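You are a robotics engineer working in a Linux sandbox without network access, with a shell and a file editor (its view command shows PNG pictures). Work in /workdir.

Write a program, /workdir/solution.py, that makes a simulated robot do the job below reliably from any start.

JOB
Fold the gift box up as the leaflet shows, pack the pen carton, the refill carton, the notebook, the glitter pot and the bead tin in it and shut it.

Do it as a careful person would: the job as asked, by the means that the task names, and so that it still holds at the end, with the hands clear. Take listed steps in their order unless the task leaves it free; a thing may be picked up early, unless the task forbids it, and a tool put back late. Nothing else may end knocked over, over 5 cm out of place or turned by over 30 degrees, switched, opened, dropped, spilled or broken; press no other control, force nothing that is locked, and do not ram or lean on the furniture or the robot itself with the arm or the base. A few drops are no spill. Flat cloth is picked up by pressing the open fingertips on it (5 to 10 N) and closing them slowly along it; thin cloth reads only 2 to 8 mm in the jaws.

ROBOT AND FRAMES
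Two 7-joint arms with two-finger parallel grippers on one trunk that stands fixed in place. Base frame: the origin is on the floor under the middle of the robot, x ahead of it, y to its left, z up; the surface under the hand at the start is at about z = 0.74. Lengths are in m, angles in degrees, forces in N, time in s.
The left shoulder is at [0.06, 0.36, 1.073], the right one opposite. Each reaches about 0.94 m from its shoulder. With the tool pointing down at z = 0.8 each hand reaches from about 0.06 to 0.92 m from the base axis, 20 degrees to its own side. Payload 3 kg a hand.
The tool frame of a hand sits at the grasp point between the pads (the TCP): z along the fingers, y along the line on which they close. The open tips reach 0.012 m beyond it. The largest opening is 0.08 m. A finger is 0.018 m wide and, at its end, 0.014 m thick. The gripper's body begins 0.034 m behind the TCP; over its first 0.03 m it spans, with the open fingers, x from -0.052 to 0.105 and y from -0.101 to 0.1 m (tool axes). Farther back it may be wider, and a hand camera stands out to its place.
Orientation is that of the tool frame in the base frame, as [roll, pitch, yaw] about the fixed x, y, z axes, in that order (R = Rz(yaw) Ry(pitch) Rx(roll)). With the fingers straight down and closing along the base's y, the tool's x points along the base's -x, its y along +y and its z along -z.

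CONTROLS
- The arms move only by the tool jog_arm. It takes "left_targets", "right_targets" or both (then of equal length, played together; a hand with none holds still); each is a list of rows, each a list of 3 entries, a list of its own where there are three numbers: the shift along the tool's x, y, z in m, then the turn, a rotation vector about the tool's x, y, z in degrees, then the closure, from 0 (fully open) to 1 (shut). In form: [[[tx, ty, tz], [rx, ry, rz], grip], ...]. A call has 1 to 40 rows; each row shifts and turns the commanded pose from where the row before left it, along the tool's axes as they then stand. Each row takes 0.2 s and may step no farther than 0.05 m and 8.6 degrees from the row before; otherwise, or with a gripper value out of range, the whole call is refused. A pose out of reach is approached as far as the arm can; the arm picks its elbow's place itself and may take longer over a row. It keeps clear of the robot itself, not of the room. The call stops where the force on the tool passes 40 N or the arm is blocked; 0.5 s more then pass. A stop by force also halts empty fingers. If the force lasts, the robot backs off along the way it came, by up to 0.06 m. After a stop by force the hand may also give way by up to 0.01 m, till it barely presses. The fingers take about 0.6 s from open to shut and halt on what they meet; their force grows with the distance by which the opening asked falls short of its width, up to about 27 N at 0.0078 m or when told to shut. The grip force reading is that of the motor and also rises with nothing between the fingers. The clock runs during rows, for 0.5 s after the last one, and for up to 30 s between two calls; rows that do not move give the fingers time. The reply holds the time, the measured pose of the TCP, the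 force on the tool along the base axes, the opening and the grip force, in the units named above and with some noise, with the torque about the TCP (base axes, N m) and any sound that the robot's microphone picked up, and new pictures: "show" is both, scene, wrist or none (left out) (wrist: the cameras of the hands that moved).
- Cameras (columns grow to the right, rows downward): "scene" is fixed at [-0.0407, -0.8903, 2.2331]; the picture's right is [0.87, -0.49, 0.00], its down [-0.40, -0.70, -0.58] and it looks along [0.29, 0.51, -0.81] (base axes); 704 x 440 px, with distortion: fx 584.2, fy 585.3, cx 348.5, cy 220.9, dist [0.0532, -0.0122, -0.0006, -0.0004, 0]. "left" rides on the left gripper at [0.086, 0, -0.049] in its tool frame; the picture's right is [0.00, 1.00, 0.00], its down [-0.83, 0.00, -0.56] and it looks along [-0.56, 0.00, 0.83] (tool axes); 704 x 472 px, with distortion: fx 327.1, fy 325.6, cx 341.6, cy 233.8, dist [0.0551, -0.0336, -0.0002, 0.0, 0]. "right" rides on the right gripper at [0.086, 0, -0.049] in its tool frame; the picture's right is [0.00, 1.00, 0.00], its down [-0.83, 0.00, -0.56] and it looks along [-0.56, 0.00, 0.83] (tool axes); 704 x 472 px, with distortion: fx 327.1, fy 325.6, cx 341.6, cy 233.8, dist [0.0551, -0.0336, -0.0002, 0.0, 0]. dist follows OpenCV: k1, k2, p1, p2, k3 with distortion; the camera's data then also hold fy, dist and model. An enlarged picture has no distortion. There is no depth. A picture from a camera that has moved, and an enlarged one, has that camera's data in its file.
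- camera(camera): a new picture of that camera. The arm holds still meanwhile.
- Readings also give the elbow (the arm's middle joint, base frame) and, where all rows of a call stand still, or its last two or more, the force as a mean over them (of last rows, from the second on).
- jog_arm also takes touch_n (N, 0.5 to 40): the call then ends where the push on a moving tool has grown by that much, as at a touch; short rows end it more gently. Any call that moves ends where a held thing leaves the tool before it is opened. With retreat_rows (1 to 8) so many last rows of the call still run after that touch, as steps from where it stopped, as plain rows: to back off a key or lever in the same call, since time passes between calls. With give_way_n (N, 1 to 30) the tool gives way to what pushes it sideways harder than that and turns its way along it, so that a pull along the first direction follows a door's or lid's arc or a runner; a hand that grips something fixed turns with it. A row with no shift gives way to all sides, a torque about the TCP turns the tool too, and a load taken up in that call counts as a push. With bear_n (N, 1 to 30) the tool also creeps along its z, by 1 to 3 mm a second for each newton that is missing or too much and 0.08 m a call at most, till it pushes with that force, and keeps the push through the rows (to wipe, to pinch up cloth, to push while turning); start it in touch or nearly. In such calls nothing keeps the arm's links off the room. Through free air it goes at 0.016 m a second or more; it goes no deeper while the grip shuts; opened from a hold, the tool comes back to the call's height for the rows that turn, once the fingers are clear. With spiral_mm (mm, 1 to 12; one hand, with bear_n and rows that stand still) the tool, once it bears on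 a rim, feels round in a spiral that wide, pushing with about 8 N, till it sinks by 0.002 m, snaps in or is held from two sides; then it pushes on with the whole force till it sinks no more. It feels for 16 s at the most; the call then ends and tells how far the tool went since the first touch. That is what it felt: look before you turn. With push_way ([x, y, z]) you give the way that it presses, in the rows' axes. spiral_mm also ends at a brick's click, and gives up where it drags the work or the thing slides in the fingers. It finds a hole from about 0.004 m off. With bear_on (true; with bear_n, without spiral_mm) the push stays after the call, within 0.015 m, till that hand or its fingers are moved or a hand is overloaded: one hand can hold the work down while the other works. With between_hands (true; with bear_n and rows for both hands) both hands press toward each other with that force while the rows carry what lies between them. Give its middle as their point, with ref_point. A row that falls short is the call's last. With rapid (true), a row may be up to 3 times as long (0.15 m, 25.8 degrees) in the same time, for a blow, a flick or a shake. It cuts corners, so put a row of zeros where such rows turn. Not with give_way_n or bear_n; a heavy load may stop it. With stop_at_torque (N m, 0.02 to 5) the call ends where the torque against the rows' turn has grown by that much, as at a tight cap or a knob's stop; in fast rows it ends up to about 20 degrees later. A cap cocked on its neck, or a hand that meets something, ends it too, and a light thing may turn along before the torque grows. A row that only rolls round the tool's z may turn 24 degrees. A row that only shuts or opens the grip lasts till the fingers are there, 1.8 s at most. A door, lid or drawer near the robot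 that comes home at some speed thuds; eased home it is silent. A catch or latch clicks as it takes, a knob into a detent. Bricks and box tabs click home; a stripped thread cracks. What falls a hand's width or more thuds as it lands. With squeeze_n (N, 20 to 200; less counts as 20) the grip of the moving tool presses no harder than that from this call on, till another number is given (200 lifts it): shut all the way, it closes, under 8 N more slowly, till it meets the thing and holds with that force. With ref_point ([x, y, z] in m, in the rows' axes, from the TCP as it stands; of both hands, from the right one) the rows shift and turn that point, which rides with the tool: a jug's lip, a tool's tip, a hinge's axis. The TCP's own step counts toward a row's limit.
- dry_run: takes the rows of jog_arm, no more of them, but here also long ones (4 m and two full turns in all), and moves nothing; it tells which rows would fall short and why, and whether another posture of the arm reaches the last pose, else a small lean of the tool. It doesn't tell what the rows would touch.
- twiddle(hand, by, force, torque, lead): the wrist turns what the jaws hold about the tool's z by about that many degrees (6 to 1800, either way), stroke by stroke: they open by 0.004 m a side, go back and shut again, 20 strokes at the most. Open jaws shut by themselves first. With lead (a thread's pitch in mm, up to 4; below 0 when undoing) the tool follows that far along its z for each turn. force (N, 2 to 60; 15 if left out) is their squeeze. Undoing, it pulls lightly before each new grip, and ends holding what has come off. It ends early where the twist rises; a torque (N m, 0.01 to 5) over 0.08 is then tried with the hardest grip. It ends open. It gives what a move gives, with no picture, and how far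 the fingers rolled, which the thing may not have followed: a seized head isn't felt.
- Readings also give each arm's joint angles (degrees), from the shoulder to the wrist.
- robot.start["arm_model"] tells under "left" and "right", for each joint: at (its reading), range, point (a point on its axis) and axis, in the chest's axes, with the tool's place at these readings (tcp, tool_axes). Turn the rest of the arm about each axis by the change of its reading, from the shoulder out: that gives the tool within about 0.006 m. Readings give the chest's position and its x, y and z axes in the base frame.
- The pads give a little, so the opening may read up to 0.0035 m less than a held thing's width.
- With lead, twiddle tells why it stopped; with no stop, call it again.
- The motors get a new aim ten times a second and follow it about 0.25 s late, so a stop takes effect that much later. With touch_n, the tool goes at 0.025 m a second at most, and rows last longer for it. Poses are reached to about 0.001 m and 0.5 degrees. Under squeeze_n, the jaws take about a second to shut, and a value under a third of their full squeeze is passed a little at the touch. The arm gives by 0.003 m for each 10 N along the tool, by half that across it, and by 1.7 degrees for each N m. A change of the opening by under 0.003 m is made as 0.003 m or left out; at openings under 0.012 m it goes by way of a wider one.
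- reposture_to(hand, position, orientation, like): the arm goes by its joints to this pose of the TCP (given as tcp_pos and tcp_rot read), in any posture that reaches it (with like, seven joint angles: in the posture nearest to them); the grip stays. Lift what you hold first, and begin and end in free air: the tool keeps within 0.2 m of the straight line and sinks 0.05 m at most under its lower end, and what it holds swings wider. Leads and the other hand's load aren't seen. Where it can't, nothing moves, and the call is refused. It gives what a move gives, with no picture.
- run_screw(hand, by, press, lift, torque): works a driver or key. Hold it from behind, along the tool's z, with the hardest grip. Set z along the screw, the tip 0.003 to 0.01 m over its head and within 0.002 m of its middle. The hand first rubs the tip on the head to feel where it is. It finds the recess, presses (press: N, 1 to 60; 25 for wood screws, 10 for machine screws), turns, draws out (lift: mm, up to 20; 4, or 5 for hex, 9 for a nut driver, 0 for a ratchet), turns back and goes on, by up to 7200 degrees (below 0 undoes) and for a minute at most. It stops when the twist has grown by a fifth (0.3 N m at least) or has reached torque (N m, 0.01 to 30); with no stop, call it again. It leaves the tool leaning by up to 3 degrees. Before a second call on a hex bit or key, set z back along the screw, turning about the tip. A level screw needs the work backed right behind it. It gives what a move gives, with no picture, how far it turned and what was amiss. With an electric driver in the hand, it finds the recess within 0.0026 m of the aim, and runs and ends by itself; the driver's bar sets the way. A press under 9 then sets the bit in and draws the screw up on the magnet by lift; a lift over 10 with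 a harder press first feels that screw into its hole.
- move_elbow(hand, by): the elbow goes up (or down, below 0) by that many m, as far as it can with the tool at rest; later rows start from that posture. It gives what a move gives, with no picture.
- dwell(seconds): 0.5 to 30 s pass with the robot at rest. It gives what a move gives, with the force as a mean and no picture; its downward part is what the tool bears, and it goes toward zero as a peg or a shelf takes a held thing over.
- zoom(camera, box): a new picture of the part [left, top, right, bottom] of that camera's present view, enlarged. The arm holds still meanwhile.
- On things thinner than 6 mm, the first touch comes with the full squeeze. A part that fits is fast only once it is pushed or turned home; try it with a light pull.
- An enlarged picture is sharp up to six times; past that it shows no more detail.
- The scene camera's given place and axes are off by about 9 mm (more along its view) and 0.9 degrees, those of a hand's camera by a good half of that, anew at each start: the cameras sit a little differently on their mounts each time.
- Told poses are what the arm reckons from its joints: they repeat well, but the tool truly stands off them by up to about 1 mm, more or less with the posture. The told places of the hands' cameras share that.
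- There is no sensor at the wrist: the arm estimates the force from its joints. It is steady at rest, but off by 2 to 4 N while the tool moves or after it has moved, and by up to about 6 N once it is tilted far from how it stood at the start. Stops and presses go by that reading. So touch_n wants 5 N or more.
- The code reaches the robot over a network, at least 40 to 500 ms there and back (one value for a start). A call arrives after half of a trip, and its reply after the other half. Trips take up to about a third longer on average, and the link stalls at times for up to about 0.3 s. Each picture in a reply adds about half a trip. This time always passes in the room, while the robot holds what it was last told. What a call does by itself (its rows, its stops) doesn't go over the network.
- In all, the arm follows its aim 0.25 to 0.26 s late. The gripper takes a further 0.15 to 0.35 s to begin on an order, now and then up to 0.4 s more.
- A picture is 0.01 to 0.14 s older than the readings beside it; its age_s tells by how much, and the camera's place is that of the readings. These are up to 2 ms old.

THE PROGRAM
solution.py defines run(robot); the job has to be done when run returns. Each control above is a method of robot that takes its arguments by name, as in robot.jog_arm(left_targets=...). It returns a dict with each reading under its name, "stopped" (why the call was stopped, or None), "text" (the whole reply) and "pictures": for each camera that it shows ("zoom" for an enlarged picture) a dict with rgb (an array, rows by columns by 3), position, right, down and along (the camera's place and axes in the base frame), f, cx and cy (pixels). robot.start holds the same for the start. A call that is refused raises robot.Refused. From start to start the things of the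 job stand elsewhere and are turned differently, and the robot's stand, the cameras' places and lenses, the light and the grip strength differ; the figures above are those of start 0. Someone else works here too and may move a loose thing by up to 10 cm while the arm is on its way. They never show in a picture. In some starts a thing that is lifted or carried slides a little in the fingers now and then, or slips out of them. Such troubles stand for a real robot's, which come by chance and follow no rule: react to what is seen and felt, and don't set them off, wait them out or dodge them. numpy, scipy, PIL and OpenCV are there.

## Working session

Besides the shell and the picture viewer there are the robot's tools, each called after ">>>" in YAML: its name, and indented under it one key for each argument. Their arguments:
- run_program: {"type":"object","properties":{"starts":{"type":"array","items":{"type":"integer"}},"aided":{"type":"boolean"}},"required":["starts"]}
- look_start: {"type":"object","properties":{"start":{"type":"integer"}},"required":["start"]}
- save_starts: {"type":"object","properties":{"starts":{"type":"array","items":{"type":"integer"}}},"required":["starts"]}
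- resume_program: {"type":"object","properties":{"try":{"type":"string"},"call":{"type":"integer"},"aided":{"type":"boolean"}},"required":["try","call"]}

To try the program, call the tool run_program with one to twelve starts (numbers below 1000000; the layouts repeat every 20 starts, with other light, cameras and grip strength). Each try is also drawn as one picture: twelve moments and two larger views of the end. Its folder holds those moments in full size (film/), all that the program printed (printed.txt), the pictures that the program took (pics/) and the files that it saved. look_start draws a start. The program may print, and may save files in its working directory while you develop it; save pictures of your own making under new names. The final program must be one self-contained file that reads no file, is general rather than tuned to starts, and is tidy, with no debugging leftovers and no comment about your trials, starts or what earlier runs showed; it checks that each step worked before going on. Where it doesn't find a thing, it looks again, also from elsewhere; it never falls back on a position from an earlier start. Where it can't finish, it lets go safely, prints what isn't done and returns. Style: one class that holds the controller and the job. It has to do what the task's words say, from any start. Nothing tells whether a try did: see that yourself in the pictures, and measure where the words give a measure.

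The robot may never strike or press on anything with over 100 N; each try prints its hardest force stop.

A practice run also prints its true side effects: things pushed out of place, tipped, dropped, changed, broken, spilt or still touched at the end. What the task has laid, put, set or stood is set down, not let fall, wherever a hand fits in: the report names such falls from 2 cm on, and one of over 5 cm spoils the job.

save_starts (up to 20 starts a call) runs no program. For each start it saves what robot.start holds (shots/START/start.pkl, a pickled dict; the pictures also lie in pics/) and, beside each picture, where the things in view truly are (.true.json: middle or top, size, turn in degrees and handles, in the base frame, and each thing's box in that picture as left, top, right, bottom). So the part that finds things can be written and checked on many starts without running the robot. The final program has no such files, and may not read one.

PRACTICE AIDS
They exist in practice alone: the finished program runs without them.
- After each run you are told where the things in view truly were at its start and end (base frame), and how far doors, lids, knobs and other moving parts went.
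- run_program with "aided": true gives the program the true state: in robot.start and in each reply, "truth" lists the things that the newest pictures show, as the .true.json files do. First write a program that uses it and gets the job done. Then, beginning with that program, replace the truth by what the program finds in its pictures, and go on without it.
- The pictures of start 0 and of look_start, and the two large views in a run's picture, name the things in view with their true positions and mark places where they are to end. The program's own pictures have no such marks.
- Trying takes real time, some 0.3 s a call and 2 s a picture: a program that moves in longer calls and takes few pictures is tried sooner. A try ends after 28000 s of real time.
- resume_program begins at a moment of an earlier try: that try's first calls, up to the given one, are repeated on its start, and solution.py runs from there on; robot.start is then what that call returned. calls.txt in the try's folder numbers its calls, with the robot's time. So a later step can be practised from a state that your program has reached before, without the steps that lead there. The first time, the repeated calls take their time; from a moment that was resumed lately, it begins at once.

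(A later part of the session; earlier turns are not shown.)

```bash
cd /workdir; ls; cmp solution.py tmp/final2.py && echo same; wc solution.py
```

```text
dev
pics
runs
shots
solution.py
src
start0
tmp
same
 1455  9460 76321 solution.py
```

```bash
cd /workdir; cat src/a_head.py src/b_move.py
```

```text
"""Fold the gift box, pack the order in it and shut it.

Lengths are in mm, heights count from the table top and angles are in degrees. The box frame lies under the middle
of the box's floor: X points to the side that is far from the robot, Y to the front wall and away from the lid.
"""
from collections import namedtuple
from contextlib import suppress
from functools import partial
from types import SimpleNamespace

import cv2
import numpy as np
from scipy.spatial.transform import Rotation

TABLE = 740.0
HALF = 1.45  # half the card's thickness
UP = np.array([0.0, 0.0, 1.0])
TIPS = (0, 0, 12)  # the finger tips in the tool frame
HAND_HULL = np.array([[(-55, -104, -130), (34, 104, -32)], [(-60, -50, -330), (108, 50, -28)],
                      [(-11, -62, -34), (11, 62, 13)]])  # body, wrist with camera, fingers
HANDS = ('left', 'right')
SIGN = {'left': 1, 'right': -1}
OTHER = {'left': 'right', 'right': 'left'}
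SHOULDER = {'left': np.array([60.0, 360.0]), 'right': np.array([60.0, -360.0])}
SIDE = {-1: 'near', 1: 'far'}
END = {-1: 'back', 1: 'front'}

# name: (length, width, height), hues of its rim (None: grey), its place in the box and the bearing of the camera there
ITEMS = {
    'pen carton': ((148, 24, 20), (250, 305), (-47, -2, 90)),
    'refill carton': ((118, 22, 17), (195, 235), (48, -2, 90)),
    'notebook': ((76, 54, 17), (110, 175), (0, -38, 180)),
    'glitter pot': ((35, 35, 19), (22, 68), (-25, 36, 180)),
    'bead tin': ((41, 41, 19), None, (25, 35, 180)),
}
OFF_TABLE = (7, 16)  # the fold from which a panel is swept and no longer pried: at first, and after a sweep has missed
SURE = (0.95, 1.15)  # the score from which a coloured and a grey item count as found
GRIP = 7  # height of the finger tips over the bottom of a held item
CARRY = 70  # height of the finger tips while they carry
ASIDE = 18  # how far the cartons are pushed on toward the sides, where the fingers could not set them
BOARD = (280, 190, 18)
LEAFLET = (420, 134, 265)  # width of its face, how far that leans back, height

# What each stage needs, in the box frame: places that the wrists go to, points that have to be before the leaflet,
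# points that have to be off the board and points that have to be on the table.
Room = namedtuple('Room', 'left right before off on')
FLOOR = [(-80, -85), (-80, 85)]
FRONT = [(-140, 158), (-88, 205), (0, 205), (88, 205), (140, 158)]
TRAY = [(-100, 105), (0, 105), (100, 105)]
ROOM = {
    'far side': Room([(22, 140), (-16, 66)], [(102, -66), (20, -66)], [(200, -130), (200, 0), (145, 155), (135, -310)],
                     FRONT, FLOOR),
    'tray': Room([(0, 70), (85, 170), (0, 300)], [(0, -70), (-85, -170), (85, -170)],
                 [(165, -150), (165, 150), (135, -310)], FRONT + [(-110, 245), (0, 260), (110, 245)], FLOOR),
    'far wing': Room([(10, -97), (-16, -131)], [(86, -290), (15, -290)], [(190, -340), (190, -240), (110, 100)],
                     TRAY, FLOOR + [(-60, -290)]),
    'near wing': Room([(-10, -97), (16, -131)], [(-86, -290), (0, -345), (0, -410)], [(110, -330), (110, 100)],
                      TRAY, FLOOR + [(-140, -300), (-20, -375)]),
    'lid': Room([(95, 0), (0, -38), (0, 230)], [(0, -330), (0, -440), (0, -100)], [(175, -50), (175, 50), (110, -330)],
                TRAY + [(0, 150)], FLOOR),
}

# The ways in which the panels beyond the front wall and the back wall may stand: flat, sprung back, or in place.
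LATCHED = {'front wall': 89.5, 'wall top': 86, 'inner wall': 93}
TRUED = {f'{side} {part}': 89.5 for side in SIDE.values() for part in ('side', 'front ear')}
CURLS = [{'wall top': top, 'inner wall': inner} for top, inner in (
    (1.4, 1.4), (12, 3), (25, 10), (28, 24), (50, 5), (53, 20), (53, 40), (50, 62))] + [LATCHED]
LIDS = [{'lid': fold} for fold in (0, 9, 20, 35, 47, 60, 75, 84, 92)]

Pose = namedtuple('Pose', 'position axes opening')
Pad = namedtuple('Pad', 'hand crease outward camera')


class Failed(Exception):
    """A move was stopped, or a step did not work."""


def vec(*values):
    return np.array(values, float)


def along(angle):
    return vec(np.cos(np.radians(angle)), np.sin(np.radians(angle)))


def across(angle):
    return along(angle + 90)


def bearing(way):
    return np.degrees(np.arctan2(way[1], way[0]))


def unit(vectors):
    return vectors / np.maximum(np.linalg.norm(vectors, axis=-1, keepdims=True), 1e-9)


def turn(rotvec):
    return Rotation.from_rotvec(rotvec, degrees=True).as_matrix()


def spin(yaw):
    return turn(UP * yaw)


def wrap(angle, period=360):
    return (angle + period / 2) % period - period / 2


def placed(points, pose):
    """Points of a thing that stands at pose (x, y, yaw), in the frame that the pose is given in."""
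    return np.asarray(points, float) @ spin(pose[2]).T + vec(pose[0], pose[1], 0)


def tool(camera, lean=(0, 0)):
    """Axes of a hand that points down, its camera to one side and its top leaning by so many degrees to X and Y."""
    x = unit(vec(*camera[:2], 0))
    return turn(vec(-lean[1], lean[0], 0)) @ np.stack([x, np.cross(-UP, x), -UP], 1)


def on_card(*links, off=-HALF):
    """The end of a chain of panels (length, fold), on its outer face: outward from the first crease, and height."""
    point, angle = vec(0, HALF), 0
    for length, fold in links:
        angle += fold
        point = point + length * along(angle)
    return point + off * across(angle)


def dots(corners, step):
    """Points along the outline of a convex shape, the outward normal at each and the number of its edge."""
    corners = np.asarray(corners, float)
    points, normals, numbers = [], [], []
    for i, (a, b) in enumerate(zip(corners, np.roll(corners, -1, 0))):
        normal = unit(vec(b[1] - a[1], a[0] - b[0], 0))
        normal *= np.sign(normal[:2] @ (a - corners.mean(0)))
        count = max(1, round(np.linalg.norm(b - a) / step))
        points += [(*(a + (b - a) * (k + 0.5) / count), 0) for k in range(count)]
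        normals += [normal] * count
        numbers += [i] * count
    return np.array(points), np.array(normals), np.array(numbers)


def oblong(length, width):
    return [(-length / 2, -width / 2), (length / 2, -width / 2), (length / 2, width / 2), (-length / 2, width / 2)]


def outside(points, pose, size):
    """How far points lie outside an oblong that stands at pose (x, y, yaw)."""
    beyond = abs(((points - vec(*pose[:2], 0)) @ spin(pose[2]))[..., :2]) - vec(*size[:2]) / 2
    return np.linalg.norm(np.maximum(beyond, 0), axis=-1) + np.minimum(beyond.max(-1), 0)


def family(name):
    """A panel and all that hang on it."""
    return [name] + [kin for child, panel in PANELS.items() if panel.parent == name for kin in family(child)]


def blank():
    """The panels of the flat card. The first edge of each is the crease that joins it to its parent."""
    def strip(y0, y1, x0, x1):
        return [(-x0, y0), (x0, y0), (x1, y1), (-x1, y1)]

    shapes = {
        'floor': (None, strip(-96.5, 96.5, 91.5, 91.5)),
        'front wall': ('floor', strip(96.5, 144.7, 91.5, 91.5)),
        'wall top': ('front wall', strip(144.7, 151.2, 88.5, 88.5)),
        'inner wall': ('wall top', strip(151.2, 197.4, 88.5, 86)),
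        'back wall': ('floor', strip(-96.5, -144.5, 91.5, 91.5)),
        'lid': ('back wall', strip(-144.5, -327.6, 87, 87)),
        'flap': ('lid', strip(-327.6, -366.8, 82.2, 70.3)),
    }
    for sx, side in SIDE.items():
        for name, parent, corners in (
                ('side', 'floor', [(91.5, -93.3), (91.5, 93.3), (139, 93.3), (139, -93.3)]),
                ('front ear', f'{side} side', [(94, 93.3), (137.5, 93.3), (137.5, 132.9), (127, 152.9), (94, 152.9)]),
                ('back ear', f'{side} side', [(94, -93.3), (137.5, -93.3), (137.5, -128.8), (127, -148.8),
                                              (94, -148.8)]),
                ('wing', 'lid', [(87, -149.3), (87, -320.5), (126.5, -304.8), (126.5, -193.6), (118.7, -179.1),
                                 (110.3, -166.1), (104, -158.8), (96, -153.1)])):
            shapes[f'{side} {name}'] = (parent, [(sx * x, y) for x, y in corners])
    panels = {}
    for name, (parent, corners) in shapes.items():
        points, normals, numbers = dots(corners, 7)
        first = np.unique(numbers, return_index=True)[1]
        panels[name] = SimpleNamespace(
            parent=parent, points=points, normals=normals, crease=numbers == 0, hinge=points[0],
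            axis=np.cross(-normals[0], UP), sides=normals[first], limits=(points * normals)[first].sum(1))
    edge = panels['inner wall'].points
    edge[(edge[:, 1] > 197) & (abs(abs(edge[:, 0]) - 50) < 17), 1] += 2.7  # the two tabs
    for panel in panels.values():
        if panel.parent:
            parent = panels[panel.parent]
            parent.crease |= abs((parent.points - panel.hinge) @ panel.normals[0]) < 0.1
    return panels


PANELS = blank()
SLOTS = [np.concatenate(part) for part in zip(*(dots(np.add(oblong(36.5, 4.6), (x, 90.2)), 3) for x in (-50, 50)))]


class GiftBox:
    """Drives the two arms, keeps track of the card and its folds, and does the job."""

    def __init__(self, robot):
        self.robot, self.now = robot, dict(robot.start)
        self.aim = {hand: Pose(*self.measured(hand), min(self.width(hand), 80)) for hand in HANDS}
        self.mount = {hand: np.zeros(6) for hand in HANDS}
        self.angle = dict.fromkeys(PANELS, 0.0)
        self.box = vec(500, -130, 0)
        self.white = np.ones(3, np.float32)
        self.items = {}
        self.board = self.leaflet = self.table_edge = self.held = self.in_hand = None

    # ---------------------------------------------------------------- readings

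    def call(self, control, **arguments):
        try:
            reply = getattr(self.robot, control)(**arguments)
        except self.robot.Refused as refusal:
            raise Failed(f'{control} was refused: {refusal}') from refusal
        self.now.update(reply)
        return reply

    def measured(self, hand):
        axes = Rotation.from_euler('xyz', self.now[f'{hand}_tcp_rot'], degrees=True).as_matrix()
        return 1000 * vec(*self.now[f'{hand}_tcp_pos']) - TABLE * UP, axes

    def width(self, hand):
        return 1000 * self.now[f'{hand}_width']

    def force(self, hand):
        return vec(*self.now[f'{hand}_wrist_force']) @ spin(self.box[2])

    def in_box(self, points):
        return (points - vec(*self.box[:2], 0)) @ spin(self.box[2])

    def place_of(self, hand, point=TIPS):
        position, axes = self.measured(hand)
        return self.in_box(position + axes @ point)

    def jacobian(self, hand):
        model = self.robot.start['arm_model'][hand]
        points, axes = np.array([*model['point'], model['tcp']]), np.array(model['axis'])
        for i, change in enumerate(np.subtract(self.now[f'{hand}_joint angles'], model['at'])):
            rotation = turn(axes[i] * change)
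            points[i + 1:] = (points[i + 1:] - points[i]) @ rotation.T + points[i]
            axes[i + 1:] = axes[i + 1:] @ rotation.T
        return np.vstack([np.cross(axes, points[7] - points[:7]).T, axes.T])

    # ---------------------------------------------------------------- moving

    def pose(self, hand, place, axes, point=TIPS, opening=None, push=None):
        """The pose that brings a point of the tool to a place in the box frame, allowing for the give under a push."""
        axes = spin(self.box[2]) @ axes
        position = placed(place, self.box) - axes @ point
        if push is not None:
            force, jacobian = spin(self.box[2]) @ push, self.jacobian(hand)
            torque = np.cross(axes @ point, force) / 1000
            give = jacobian @ (vec(0.5, 0.5, 0.5, 0.5, 1.4, 1.4, 1.4) * (np.r_[force, torque] @ jacobian))
            position = position + give[:3] + axes @ (vec(0.145, 0.145, 0.29) * (force @ axes))
            axes = turn(np.degrees(give[3:] / 1000) + 1.7 * torque) @ axes
        return Pose(position, axes, opening)

    def rows(self, hand, way, speed, rate):
        """Rows for jog_arm that lead through the poses of a way, at so many mm and degrees a second at the most."""
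        rows = []
        for position, axes, opening in way:
            start = self.aim[hand]
            rotvec = Rotation.from_matrix(start.axes.T @ axes).as_rotvec(degrees=True)
            seconds = max(np.linalg.norm(position - start.position) / speed, np.linalg.norm(rotvec) / rate)
            count = max(1, int(np.ceil(seconds / 0.2 - 1e-6)))
            self.aim[hand] = Pose(position, axes, start.opening if opening is None else opening)
            grip = float(np.clip(1 - self.aim[hand].opening / 80, 0, 1))
            for k in range(count):
                shift = (position - start.position) @ start.axes @ turn(rotvec * k / count) / count / 1000
                rows.append([shift.tolist(), (rotvec / count).tolist(), grip])
        return rows

    def move(self, hand, way, speed=200, rate=40, other_way=None, **options):
        """Move a hand, or both, through the poses of a way."""
        ways = {hand: way, OTHER[hand]: other_way} if other_way else {hand: way}
        rows = {hand: self.rows(hand, way, speed, rate) for hand, way in ways.items()}
        count = max(map(len, rows.values()))
        for mine in rows.values():
            mine += [[[0, 0, 0], [0, 0, 0], mine[-1][2]]] * (count - len(mine))
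        for first in range(0, count, 40):
            reply = self.call('jog_arm', **{f'{h}_targets': rows[h][first:first + 40] for h in rows}, **options)
            short = 'out of reach' in reply['text']
            if reply['stopped'] or short:
                for halted in HANDS if reply['stopped'] else rows:
                    self.aim[halted] = Pose(*self.measured(halted), self.aim[halted].opening)
                raise Failed(reply['stopped'] or f'a pose of the {hand} hand is out of reach')

    def feel(self, hand, way, speed, **options):
        """Move as far as it goes: a stop is no failure here."""
        with suppress(Failed):
            self.move(hand, way, speed, **options)

    def shifted(self, hand, shift, opening=None):
        return Pose(self.aim[hand].position + shift, self.aim[hand].axes, opening)

    @staticmethod
    def backed(pose, distance):
        """A pose moved on the level toward the side of its camera."""
        return pose._replace(position=pose.position + distance * unit(pose.axes[:, 0] * (1, 1, 0)))

    @staticmethod
    def wrist_turn(hand, position, axes):
        """The tool's tilt, and the bearing of its camera, counted on the way round that the last joint can go."""
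        pivot = np.cross(UP, -axes[:, 2])
        tilt = unit(pivot) * np.degrees(np.arctan2(np.linalg.norm(pivot), -axes[2, 2]))
        middle = bearing(position[:2] - SHOULDER[hand]) + 180 - 45 * SIGN[hand]
        return tilt, middle + wrap(bearing(turn(-tilt) @ axes[:, 0]) - middle)

    def travel(self, hand, goal, height=95, speed=250):
        """Go up to a height, across, and down to a pose in free air."""
        start = self.aim[hand]
        (tilt0, yaw0), (tilt1, yaw1) = (self.wrist_turn(hand, *pose[:2]) for pose in (start, goal))
        top0, top1 = (vec(*pose.position[:2], max(pose.position[2], height)) for pose in (start, goal))
        count = 1 + int(max(np.linalg.norm(top1 - top0) / (0.18 * speed),
                            np.hypot(yaw1 - yaw0, np.linalg.norm(tilt1 - tilt0)) / 8))
        way = [Pose(top0, start.axes, None)]
        for k in [*np.arange(1, count + 1) / count, 1]:
            axes = turn(tilt0 + k * (tilt1 - tilt0)) @ tool(along(yaw0 + k * (yaw1 - yaw0)))
            way.append(Pose(top0 + k * (top1 - top0), axes, goal.opening))
        for above in (60, 45, 30, 15, 0):
            if above <= top1[2] - goal.position[2]:
                way.append(goal._replace(position=goal.position + above * UP))
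        self.move(hand, way, speed, 42)

    def settle(self, hand):
        """In free air, take the measured pose for the commanded one where a stop has set them apart."""
        position, axes = self.measured(hand)
        aim = self.aim[hand]
        if np.linalg.norm(position - aim.position) > 2.5 or np.linalg.norm(axes - aim.axes) > 0.035:
            self.aim[hand] = Pose(position, axes, aim.opening)

    def wait(self, seconds):
        self.call('dwell', seconds=seconds)

    def rest(self, hand, y=190):
        """Hover beside the tray, with the camera on it. The right hand goes over the lid, once that is up."""
        sign = SIGN[hand]
        goal = self.pose(hand, (0, sign * y, 110), tool((0, sign), (0, 10 * sign)), opening=80)
        if np.linalg.norm(goal.position - self.aim[hand].position) > 4:
            self.travel(hand, goal, 260 if hand == 'right' and self.angle['back wall'] > 15 else 95)

    def park(self, hand):
        self.travel(hand, Pose(vec(500, 370 * SIGN[hand] - 70, 300), tool((-1, 0)), None), 200)

    def swing_elbow_out(self):
        """Close to its shoulder the right arm may turn its elbow inward, into the way of the left arm."""
        if self.now['right_elbow'][1] < -0.39:
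            return
        self.let_go()
        self.rest('left')
        self.travel('right', Pose(vec(450, -450, 340), tool((0, -1)), 80))
        reply = self.call('reposture_to', hand='right', position=self.now['right_tcp_pos'],
                          orientation=self.now['right_tcp_rot'], like=[-65, 35, 50, 120, -30, 50, -80])
        self.settle('right')
        if reply['stopped']:
            raise Failed(reply['stopped'])

    def lift_left_elbow(self):
        """With its hand leaning outward, the left arm would drop its elbow and swing it out toward the wall."""
        reply = self.call('move_elbow', hand='left', by=0.1)
        self.settle('left')
        if reply['stopped']:
            raise Failed(reply['stopped'])

    def hold(self, hand, spot, lean=0, push=31):
        """Press the card on the table with the open finger tips, after a last look from just above it."""
        if self.held == (hand, spot):
            return
        last, before = self.held or (hand, (np.inf, np.inf))
        height = 25 if np.linalg.norm(np.subtract(spot, before)) < 45 else 95
        self.let_go()
        if last != hand:
            self.rest(last)
        axes, point = tool((0, SIGN[hand]), (0, lean * SIGN[hand])), (9 * (lean > 0), 0, 12)

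        def at(z, force=0):
            return self.pose(hand, (*spot, z), axes, point, 80, -force * UP)

        for _ in range(3):
            self.travel(hand, at(25), height)
            if self.look() < 8:
                break
        idle = self.force(hand)[2]
        self.held = hand, spot
        self.move(hand, [at(12)], 60)
        self.move(hand, [at(3.2), at(3.2, 0.8 * push)], 20)
        self.move(hand, [at(3.2, 1.8 * push - (self.force(hand)[2] - idle))], 20)
        if self.force(hand)[2] - idle < 0.6 * push:
            raise Failed('the hand does not bear on the card')

    def let_go(self):
        if self.held:
            hand, self.held = self.held[0], None
            position, axes = self.measured(hand)
            self.move(hand, [Pose(position + 10 * UP, axes, None)], 30)

    def at(self, pad, spot, push=None, opening=80, x=0, y=None, lean=0, pitch=0, yaw=0):
        """The pose that brings the tip of the outer pad to a spot (outward from a crease, height), pushing so hard.

        x and y name another point of the tips, toward the camera and outward. lean tilts the top of the hand outward,
        pitch lowers the camera and yaw brings it inward.
        """
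        outward, camera = vec(*pad.outward, 0), vec(*pad.camera, 0)
        axes = turn(np.cross(outward, camera) * yaw) @ turn(np.cross(UP, camera) * pitch) @ tool(camera, outward * lean)
        place = vec(*pad.crease, spot[1]) + outward * spot[0] + camera * x
        push = None if push is None else outward * push[0] + UP * push[1]
        return self.pose(pad.hand, place, axes, self.pad_point(pad, x, opening / 2 if y is None else y), opening, push)

    @staticmethod
    def pad_point(pad, x, y):
        return vec(x, y * np.sign(tool(pad.camera)[:2, 1] @ pad.outward), TIPS[2])

    def pad_spot(self, pad, x, y):
        place = self.place_of(pad.hand, self.pad_point(pad, x, y))
        return vec((place[:2] - pad.crease) @ pad.outward, place[2])
```

>>> run_program:
  starts: [162,169,161,167,150,151,153,154,155,156,158,159]

```text
start 162: the program ran to its end; ended at 978 s after 481 calls; force stops 0; side effects: none; picture: runs/117_start162/film.png
truly, at the start (base frame, m): gift box middle [0.554, -0.027, 0.741], turned 166.0 degrees; pen carton middle [0.619, 0.377, 0.768], turned -62.0 degrees; gift box inside top [0.554, -0.029, 0.743], turned 166.0 degrees; refill carton middle [0.565, 0.357, 0.766], turned -59.0 degrees; notebook middle [0.465, 0.343, 0.766], turned -56.0 degrees; glitter pot middle [0.533, 0.276, 0.767], turned -60.0 degrees; bead tin middle [0.469, 0.238, 0.767], turned -60.0 degrees; gift box left side middle [0.667, -0.056, 0.741], turned to 0.0 degrees (shut 90.0, open 0.0); gift box left front ear middle [0.697, 0.063, 0.741], turned to -0.0 degrees (shut 90.0, open 0.0); gift box front wall middle [0.584, 0.09, 0.741], turned to -0.0 degrees (shut 90.0, open 0.0); gift box wall top middle [0.591, 0.116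, 0.741], turned to -0.0 degrees (shut 90.0, open 0.0); gift box leaflet middle [0.881, -0.066, 0.873], turned -76.0 degrees; gift box inner wall middle [0.597, 0.143, 0.741], turned to 0.0 degrees (shut 90.0, open 0.0); gift box left back ear middle [0.637, -0.172, 0.741], turned to 0.0 degrees (shut 90.0, open 0.0); gift box back wall middle [0.525, -0.144, 0.741], turned to -0.0 degrees (shut 90.0, open 0.0); gift box right side middle [0.442, 0.001, 0.741], turned to 0.0 degrees (shut 90.0, open 0.0)
truly, at the end (base frame, m): gift box middle [0.516, -0.043, 0.741], turned 175.0 degrees; gift box wall top middle [0.524, 0.05, 0.79], turned to 80.1 degrees (shut 90.0, open 0.0); gift box front wall middle [0.524, 0.053, 0.766], turned to 89.5 degrees (shut 90.0, open 0.0); gift box inner wall middle [0.523, 0.046, 0.767], turned to 99.0 degrees (shut 90.0, open 0.0); gift box lid flap middle [0.523, 0.041, 0.771], turned to 87.2 degrees (shut 90.0, open 0.0); gift box lid middle [0.516, -0.051, 0.79], turned to 92.3 degrees (shut 90.0, open 0.0); order board middle [0.528, 0.325, 0.749], turned -60.0 degrees; gift box left lid wing middle [0.603, -0.054, 0.771], turned to 89.1 degrees (shut 90.0, open 0.0); gift box left side middle [0.608, -0.051, 0.766], turned to 89.2 degrees (shut 90.0, open 0.0); gift box right lid wing middle [0.429, -0.04, 0.771], turned to 90.7 degrees (shut 90.0, open 0.0); gift box right side middle [0.425, -0.036, 0.766], turned to 89.2 degrees (shut 90.0, open 0.0); gift box back wall middle [0.508, -0.141, 0.766], turned to 87.4 degrees (shut 90.0, open 0.0); gift box leaflet middle [0.881, -0.066, 0.873], turned -76.0 degrees
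truly, parts that move: gift box left side turns from 90 (shut) to 0 (open) degrees: 0 at the start, 0 to 144.9 on the way, 89.2 at the end; gift box left front ear turns from 90 (shut) to 0 (open) degrees: -0 at the start, -24 to 154.2 on the way, 89.6 at the end; gift box front wall turns from 90 (shut) to 0 (open) degrees: -0 at the start, -0 to 89.6 on the way, 89.5 at the end; gift box wall top turns from 90 (shut) to 0 (open) degrees: -0 at the start, -0 to 81.8 on the way, 80.1 at the end; gift box inner wall turns from 90 (shut) to 0 (open) degrees: 0 at the start, 0 to 106.1 on the way, 99 at the end; gift box left back ear turns from 90 (shut) to 0 (open) degrees: 0 at the start, -24 to 155.3 on the way, 89.4 at the end; gift box back wall turns from 90 (shut) to 0 (open) degrees: -0 at the start, -0.2 to 90.5 on the way, 87.4 at the end; gift box right side turns from 90 (shut) to 0 (open) degrees: 0 at the start, 0 to 145.2 on the way, 89.2 at the end
The box is folded, packed and shut.

start 169: the program ran to its end; ended at 824 s after 444 calls; force stops 1, the hardest at 40 N; side effects: none; picture: runs/117_start169/film.png
truly, at the start (base frame, m): gift box middle [0.523, -0.038, 0.741], turned -159.0 degrees; pen carton middle [0.573, 0.33, 0.768], turned -94.0 degrees; gift box inside top [0.524, -0.039, 0.743], turned -159.0 degrees; refill carton middle [0.516, 0.342, 0.766], turned -91.0 degrees; notebook middle [0.425, 0.384, 0.766], turned -88.0 degrees; glitter pot middle [0.447, 0.29, 0.767], turned -92.0 degrees; bead tin middle [0.372, 0.292, 0.767], turned -92.0 degrees; gift box left side middle [0.631, 0.004, 0.741], turned to 0.0 degrees (shut 90.0, open 0.0); gift box leaflet middle [0.832, 0.02, 0.873], turned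 -73.0 degrees; gift box left front ear middle [0.586, 0.118, 0.741], turned to -0.0 degrees (shut 90.0, open 0.0); gift box left back ear middle [0.675, -0.108, 0.741], turned to 0.0 degrees (shut 90.0, open 0.0); gift box front wall middle [0.479, 0.075, 0.741], turned to -0.0 degrees (shut 90.0, open 0.0); gift box wall top middle [0.469, 0.1, 0.741], turned to -0.0 degrees (shut 90.0, open 0.0); gift box inner wall middle [0.46, 0.125, 0.741], turned to 0.0 degrees (shut 90.0, open 0.0); gift box back wall middle [0.567, -0.15, 0.741], turned to -0.0 degrees (shut 90.0, open 0.0); order board middle [0.468, 0.334, 0.749], turned -92.0 degrees
truly, at the end (base frame, m): gift box middle [0.515, -0.026, 0.741], turned 178.0 degrees; gift box wall top middle [0.519, 0.068, 0.79], turned to 88.1 degrees (shut 90.0, open 0.0); gift box front wall middle [0.519, 0.071, 0.766], turned to 89.4 degrees (shut 90.0, open 0.0); gift box inner wall middle [0.519, 0.064, 0.766], turned to 91.1 degrees (shut 90.0, open 0.0); gift box lid flap middle [0.518, 0.059, 0.77], turned to 87.0 degrees (shut 90.0, open 0.0); order board middle [0.468, 0.334, 0.749], turned -92.0 degrees; gift box lid middle [0.515, -0.033, 0.79], turned to 92.6 degrees (shut 90.0, open 0.0); gift box left lid wing middle [0.602, -0.033, 0.771], turned to 89.7 degrees (shut 90.0, open 0.0); gift box left side middle [0.607, -0.029, 0.766], turned to 89.6 degrees (shut 90.0, open 0.0); gift box right side middle [0.424, -0.022, 0.766], turned to 89.2 degrees (shut 90.0, open 0.0); gift box back wall middle [0.512, -0.123, 0.766], turned to 87.4 degrees (shut 90.0, open 0.0); gift box leaflet middle [0.832, 0.02, 0.873], turned -73.0 degrees
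truly, parts that move: gift box left side turns from 90 (shut) to 0 (open) degrees: 0 at the start, 0 to 145.5 on the way, 89.6 at the end; gift box left front ear turns from 90 (shut) to 0 (open) degrees: -0 at the start, -25.9 to 153.9 on the way, 89.6 at the end; gift box left back ear turns from 90 (shut) to 0 (open) degrees: 0 at the start, -25.9 to 156 on the way, 89.4 at the end; gift box front wall turns from 90 (shut) to 0 (open) degrees: -0 at the start, -0 to 89.6 on the way, 89.4 at the end; gift box wall top turns from 90 (shut) to 0 (open) degrees: -0 at the start, -0 to 89.3 on the way, 88.1 at the end; gift box inner wall turns from 90 (shut) to 0 (open) degrees: 0 at the start, 0 to 105.9 on the way, 91.1 at the end; gift box back wall turns from 90 (shut) to 0 (open) degrees: -0 at the start, -0.2 to 90.5 on the way, 87.4 at the end; gift box right back ear turns from 90 (shut) to 0 (open) degrees: 0 at the start, -27.9 to 152.4 on the way, 89.4 at the end
Could not fold the flap: stopped in row 18 (right hand): the force on the tool passed its limit at 40 N (the readings are from after the stop); the commanded pose is now the measured one.
The box is folded, packed and shut.

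start 161: the program ran to its end; ended at 774 s after 459 calls; force stops 0; side effects: none; picture: runs/117_start161/film.png
truly, at the start (base frame, m): gift box middle [0.478, -0.153, 0.741], turned 180.0 degrees; pen carton middle [0.537, 0.231, 0.768], turned -85.0 degrees; gift box inside top [0.478, -0.154, 0.743], turned 180.0 degrees; refill carton middle [0.479, 0.234, 0.766], turned -82.0 degrees; notebook middle [0.382, 0.261, 0.766], turned -79.0 degrees; glitter pot middle [0.418, 0.172, 0.767], turned -83.0 degrees; bead tin middle [0.343, 0.163, 0.767], turned -83.0 degrees; gift box front wall middle [0.479, -0.032, 0.741], turned to -0.0 degrees (shut 90.0, open 0.0); gift box wall top middle [0.479, -0.004, 0.741], turned to -0.0 degrees (shut 90.0, open 0.0); gift box inner wall middle [0.48, 0.022, 0.741], turned to 0.0 degrees (shut 90.0, open 0.0); gift box left front ear middle [0.595, -0.031, 0.741], turned to -0.0 degrees (shut 90.0, open 0.0); gift box right front ear middle [0.364, -0.029, 0.741], turned to -0.0 degrees (shut 90.0, open 0.0); gift box left side middle [0.594, -0.154, 0.741], turned to 0.0 degrees (shut 90.0, open 0.0); gift box right side middle [0.363, -0.152, 0.741], turned to 0.0 degrees (shut 90.0, open 0.0); order board middle [0.432, 0.219, 0.749], turned -83.0 degrees; gift box leaflet middle [0.713, -0.212, 0.873], turned -93.0 degrees
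truly, at the end (base frame, m): gift box middle [0.428, -0.104, 0.741], turned 178.0 degrees; gift box wall top middle [0.43, -0.011, 0.79], turned to 88.5 degrees (shut 90.0, open 0.0); gift box front wall middle [0.43, -0.007, 0.766], turned to 89.4 degrees (shut 90.0, open 0.0); gift box inner wall middle [0.43, -0.015, 0.766], turned to 90.7 degrees (shut 90.0, open 0.0); gift box lid flap middle [0.43, -0.019, 0.77], turned to 87.0 degrees (shut 90.0, open 0.0); order board middle [0.432, 0.219, 0.749], turned -83.0 degrees; gift box lid middle [0.428, -0.111, 0.789], turned to 92.6 degrees (shut 90.0, open 0.0); gift box right lid wing middle [0.34, -0.106, 0.771], turned to 87.9 degrees (shut 90.0, open 0.0); gift box right side middle [0.336, -0.102, 0.766], turned to 89.7 degrees (shut 90.0, open 0.0); gift box left side middle [0.52, -0.107, 0.766], turned to 89.2 degrees (shut 90.0, open 0.0); gift box back wall middle [0.425, -0.202, 0.766], turned to 87.4 degrees (shut 90.0, open 0.0); gift box leaflet middle [0.714, -0.212, 0.873], turned -93.0 degrees
truly, parts that move: gift box front wall turns from 90 (shut) to 0 (open) degrees: -0 at the start, -0 to 89.8 on the way, 89.4 at the end; gift box wall top turns from 90 (shut) to 0 (open) degrees: -0 at the start, -0 to 89.8 on the way, 88.5 at the end; gift box inner wall turns from 90 (shut) to 0 (open) degrees: 0 at the start, 0 to 108.8 on the way, 90.7 at the end; gift box left front ear turns from 90 (shut) to 0 (open) degrees: -0 at the start, -27.9 to 155.2 on the way, 89.6 at the end; gift box right front ear turns from 90 (shut) to 0 (open) degrees: -0 at the start, -27.6 to 152.7 on the way, 89.6 at the end; gift box left side turns from 90 (shut) to 0 (open) degrees: 0 at the start, 0 to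 146.6 on the way, 89.2 at the end; gift box right side turns from 90 (shut) to 0 (open) degrees: 0 at the start, 0 to 146.1 on the way, 89.7 at the end; gift box back wall turns from 90 (shut) to 0 (open) degrees: -0 at the start, -0.2 to 90.5 on the way, 87.4 at the end
The box is folded, packed and shut.

start 167: the program ran to its end; ended at 938 s after 466 calls; force stops 1, the hardest at 40 N; side effects: none; picture: runs/117_start167/film.png
truly, at the start (base frame, m): gift box middle [0.591, -0.209, 0.741], turned 172.0 degrees; pen carton middle [0.46, 0.188, 0.768], turned 138.0 degrees; gift box inside top [0.59, -0.211, 0.743], turned 172.0 degrees; refill carton middle [0.504, 0.225, 0.766], turned 141.0 degrees; notebook middle [0.593, 0.272, 0.766], turned 144.0 degrees; glitter pot middle [0.505, 0.312, 0.767], turned 140.0 degrees; bead tin middle [0.553, 0.37, 0.767], turned 140.0 degrees; order board middle [0.527, 0.268, 0.749], turned 140.0 degrees; gift box right front ear middle [0.493, -0.072, 0.741], turned to -0.0 degrees (shut 90.0, open 0.0); gift box right side middle [0.476, -0.193, 0.741], turned to 0.0 degrees (shut 90.0, open 0.0); gift box front wall middle [0.608, -0.089, 0.741], turned to -0.0 degrees (shut 90.0, open 0.0); gift box wall top middle [0.611, -0.062, 0.741], turned to -0.0 degrees (shut 90.0, open 0.0); gift box inner wall middle [0.615, -0.036, 0.741], turned to 0.0 degrees (shut 90.0, open 0.0); gift box right back ear middle [0.46, -0.312, 0.741], turned to 0.0 degrees (shut 90.0, open 0.0); gift box back wall middle [0.574, -0.329, 0.741], turned to -0.0 degrees (shut 90.0, open 0.0); gift box left front ear middle [0.722, -0.104, 0.741], turned to -0.0 degrees (shut 90.0, open 0.0)
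truly, at the end (base frame, m): gift box middle [0.521, -0.087, 0.741], turned 174.0 degrees; gift box wall top middle [0.53, 0.006, 0.79], turned to 88.1 degrees (shut 90.0, open 0.0); gift box front wall middle [0.53, 0.009, 0.766], turned to 89.4 degrees (shut 90.0, open 0.0); gift box inner wall middle [0.529, 0.002, 0.766], turned to 91.1 degrees (shut 90.0, open 0.0); gift box lid flap middle [0.529, -0.002, 0.77], turned to 86.9 degrees (shut 90.0, open 0.0); order board middle [0.527, 0.268, 0.749], turned 140.0 degrees; gift box lid middle [0.52, -0.094, 0.79], turned to 92.6 degrees (shut 90.0, open 0.0); gift box left lid wing middle [0.607, -0.1, 0.771], turned to 90.5 degrees (shut 90.0, open 0.0); gift box right lid wing middle [0.434, -0.083, 0.771], turned to 90.6 degrees (shut 90.0, open 0.0); gift box left side middle [0.612, -0.096, 0.766], turned to 89.2 degrees (shut 90.0, open 0.0); gift box right side middle [0.429, -0.078, 0.766], turned to 89.2 degrees (shut 90.0, open 0.0); gift box back wall middle [0.511, -0.184, 0.766], turned to 87.4 degrees (shut 90.0, open 0.0); gift box leaflet middle [0.843, -0.128, 0.873], turned -96.0 degrees
truly, parts that move: gift box right front ear turns from 90 (shut) to 0 (open) degrees: -0 at the start, -27.9 to 150.2 on the way, 89.6 at the end; gift box right side turns from 90 (shut) to 0 (open) degrees: 0 at the start, 0 to 146.7 on the way, 89.2 at the end; gift box front wall turns from 90 (shut) to 0 (open) degrees: -0 at the start, -0 to 89.7 on the way, 89.4 at the end; gift box wall top turns from 90 (shut) to 0 (open) degrees: -0 at the start, -0 to 89.8 on the way, 88.1 at the end; gift box inner wall turns from 90 (shut) to 0 (open) degrees: 0 at the start, 0 to 107.2 on the way, 91.1 at the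 end; gift box right back ear turns from 90 (shut) to 0 (open) degrees: 0 at the start, -27.9 to 151.9 on the way, 89.4 at the end; gift box back wall turns from 90 (shut) to 0 (open) degrees: -0 at the start, -0.2 to 90.5 on the way, 87.4 at the end; gift box left front ear turns from 90 (shut) to 0 (open) degrees: -0 at the start, -24 to 156.8 on the way, 89.6 at the end
Could not shut the lid: stopped in row 11 (left hand): the force on the tool passed its limit at 40 N (the readings are from after the stop); the commanded pose is now the measured one.
The box is folded, packed and shut.

start 150: the program ran to its end; ended at 801 s after 441 calls; force stops 0; side effects: none; picture: runs/117_start150/film.png
truly, at the start (base frame, m): gift box middle [0.576, -0.201, 0.741], turned 178.0 degrees; pen carton middle [0.607, 0.142, 0.768], turned -171.0 degrees; gift box inside top [0.576, -0.203, 0.743], turned 178.0 degrees; refill carton middle [0.606, 0.2, 0.766], turned -168.0 degrees; notebook middle [0.625, 0.298, 0.766], turned -165.0 degrees; glitter pot middle [0.539, 0.256, 0.767], turned -169.0 degrees; bead tin middle [0.524, 0.329, 0.767], turned -169.0 degrees; order board middle [0.587, 0.245, 0.749], turned -169.0 degrees; gift box left side middle [0.692, -0.205, 0.741], turned to 0.0 degrees (shut 90.0, open 0.0); gift box left front ear middle [0.696, -0.083, 0.741], turned to -0.0 degrees (shut 90.0, open 0.0); gift box leaflet middle [0.902, -0.201, 0.873], turned -90.0 degrees; gift box front wall middle [0.581, -0.08, 0.741], turned to -0.0 degrees (shut 90.0, open 0.0); gift box wall top middle [0.582, -0.053, 0.741], turned to -0.0 degrees (shut 90.0, open 0.0); gift box inner wall middle [0.582, -0.026, 0.741], turned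 to 0.0 degrees (shut 90.0, open 0.0); gift box left back ear middle [0.688, -0.325, 0.741], turned to 0.0 degrees (shut 90.0, open 0.0); gift box back wall middle [0.572, -0.322, 0.741], turned to -0.0 degrees (shut 90.0, open 0.0)
truly, at the end (base frame, m): gift box middle [0.576, -0.06, 0.741], turned 178.0 degrees; gift box wall top middle [0.579, 0.034, 0.79], turned to 90.0 degrees (shut 90.0, open 0.0); gift box front wall middle [0.579, 0.037, 0.766], turned to 89.4 degrees (shut 90.0, open 0.0); gift box inner wall middle [0.578, 0.03, 0.766], turned to 89.1 degrees (shut 90.0, open 0.0); gift box lid flap middle [0.578, 0.026, 0.77], turned to 86.9 degrees (shut 90.0, open 0.0); order board middle [0.587, 0.245, 0.749], turned -169.0 degrees; gift box lid middle [0.575, -0.067, 0.789], turned to 92.6 degrees (shut 90.0, open 0.0); gift box right lid wing middle [0.488, -0.061, 0.771], turned to 89.7 degrees (shut 90.0, open 0.0); gift box left lid wing middle [0.662, -0.066, 0.771], turned to 90.2 degrees (shut 90.0, open 0.0); gift box right side middle [0.484, -0.057, 0.766], turned to 89.3 degrees (shut 90.0, open 0.0); gift box left side middle [0.667, -0.062, 0.766], turned to 89.3 degrees (shut 90.0, open 0.0); gift box back wall middle [0.573, -0.157, 0.766], turned to 87.4 degrees (shut 90.0, open 0.0); gift box leaflet middle [0.902, -0.201, 0.873], turned -90.0 degrees
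truly, parts that move: gift box left side turns from 90 (shut) to 0 (open) degrees: 0 at the start, 0 to 146.1 on the way, 89.3 at the end; gift box left front ear turns from 90 (shut) to 0 (open) degrees: -0 at the start, -27.4 to 153.4 on the way, 89.6 at the end; gift box front wall turns from 90 (shut) to 0 (open) degrees: -0 at the start, -0 to 89.5 on the way, 89.4 at the end; gift box wall top turns from 90 (shut) to 0 (open) degrees: -0 at the start, -0 to 90.6 on the way, 90 at the end; gift box inner wall turns from 90 (shut) to 0 (open) degrees: 0 at the start, 0 to 89.9 on the way, 89.1 at the end; gift box left back ear turns from 90 (shut) to 0 (open) degrees: 0 at the start, -27.4 to 154.5 on the way, 89.4 at the end; gift box back wall turns from 90 (shut) to 0 (open) degrees: -0 at the start, -0.2 to 90.5 on the way, 87.4 at the end; gift box right side turns from 90 (shut) to 0 (open) degrees: 0 at the start, 0 to 145.9 on the way, 89.3 at the end
The box is folded, packed and shut.

start 151: the program ran to its end; ended at 744 s after 425 calls; force stops 0; side effects: none; picture: runs/117_start151/film.png
truly, at the start (base frame, m): gift box middle [0.559, -0.073, 0.741], turned -169.0 degrees; pen carton middle [0.821, 0.299, 0.768], turned -127.0 degrees; gift box inside top [0.559, -0.075, 0.743], turned -169.0 degrees; refill carton middle [0.78, 0.339, 0.766], turned -124.0 degrees; notebook middle [0.726, 0.423, 0.766], turned -121.0 degrees; glitter pot middle [0.693, 0.333, 0.767], turned -125.0 degrees; bead tin middle [0.632, 0.376, 0.767], turned -125.0 degrees; gift box front wall middle [0.536, 0.045, 0.741], turned to -0.0 degrees (shut 90.0, open 0.0); gift box wall top middle [0.531, 0.072, 0.741], turned to -0.0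 degrees (shut 90.0, open 0.0); gift box inner wall middle [0.526, 0.099, 0.741], turned to 0.0 degrees (shut 90.0, open 0.0); gift box left front ear middle [0.65, 0.068, 0.741], turned to -0.0 degrees (shut 90.0, open 0.0); gift box left side middle [0.673, -0.052, 0.741], turned to 0.0 degrees (shut 90.0, open 0.0); gift box right front ear middle [0.423, 0.025, 0.741], turned to -0.0 degrees (shut 90.0, open 0.0); gift box right side middle [0.445, -0.095, 0.741], turned to 0.0 degrees (shut 90.0, open 0.0); gift box back wall middle [0.581, -0.192, 0.741], turned to -0.0 degrees (shut 90.0, open 0.0); gift box left back ear middle [0.695, -0.17, 0.741], turned to 0.0 degrees (shut 90.0, open 0.0)
truly, at the end (base frame, m): gift box middle [0.587, -0.012, 0.741], turned 179.0 degrees; gift box wall top middle [0.588, 0.081, 0.79], turned to 80.0 degrees (shut 90.0, open 0.0); gift box front wall middle [0.588, 0.085, 0.766], turned to 89.5 degrees (shut 90.0, open 0.0); gift box inner wall middle [0.588, 0.078, 0.767], turned to 99.0 degrees (shut 90.0, open 0.0); gift box lid flap middle [0.588, 0.073, 0.771], turned to 87.2 degrees (shut 90.0, open 0.0); gift box lid middle [0.587, -0.019, 0.79], turned to 92.4 degrees (shut 90.0, open 0.0); gift box left lid wing middle [0.674, -0.017, 0.771], turned to 89.3 degrees (shut 90.0, open 0.0); gift box right lid wing middle [0.5, -0.015, 0.771], turned to 89.7 degrees (shut 90.0, open 0.0); gift box left side middle [0.679, -0.013, 0.766], turned to 89.2 degrees (shut 90.0, open 0.0); gift box right side middle [0.495, -0.011, 0.766], turned to 89.2 degrees (shut 90.0, open 0.0); order board middle [0.735, 0.358, 0.749], turned -125.0 degrees; gift box back wall middle [0.586, -0.11, 0.766], turned to 87.3 degrees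 (shut 90.0, open 0.0); gift box leaflet middle [0.876, -0.053, 0.873], turned -96.0 degrees
truly, parts that move: gift box front wall turns from 90 (shut) to 0 (open) degrees: -0 at the start, -0 to 90.3 on the way, 89.5 at the end; gift box wall top turns from 90 (shut) to 0 (open) degrees: -0 at the start, -0 to 81.5 on the way, 80 at the end; gift box inner wall turns from 90 (shut) to 0 (open) degrees: 0 at the start, 0 to 116.5 on the way, 99 at the end; gift box left front ear turns from 90 (shut) to 0 (open) degrees: -0 at the start, -27 to 152.7 on the way, 89.6 at the end; gift box left side turns from 90 (shut) to 0 (open) degrees: 0 at the start, 0 to 145.9 on the way, 89.2 at the end; gift box right front ear turns from 90 (shut) to 0 (open) degrees: -0 at the start, -25.6 to 153.4 on the way, 89.6 at the end; gift box right side turns from 90 (shut) to 0 (open) degrees: 0 at the start, 0 to 145.4 on the way, 89.2 at the end; gift box back wall turns from 90 (shut) to 0 (open) degrees: -0 at the start, -0.2 to 90.5 on the way, 87.3 at the end
The box is folded, packed and shut.

start 153: the program ran to its end; ended at 826 s after 414 calls; force stops 0; side effects: none; picture: runs/117_start153/film.png
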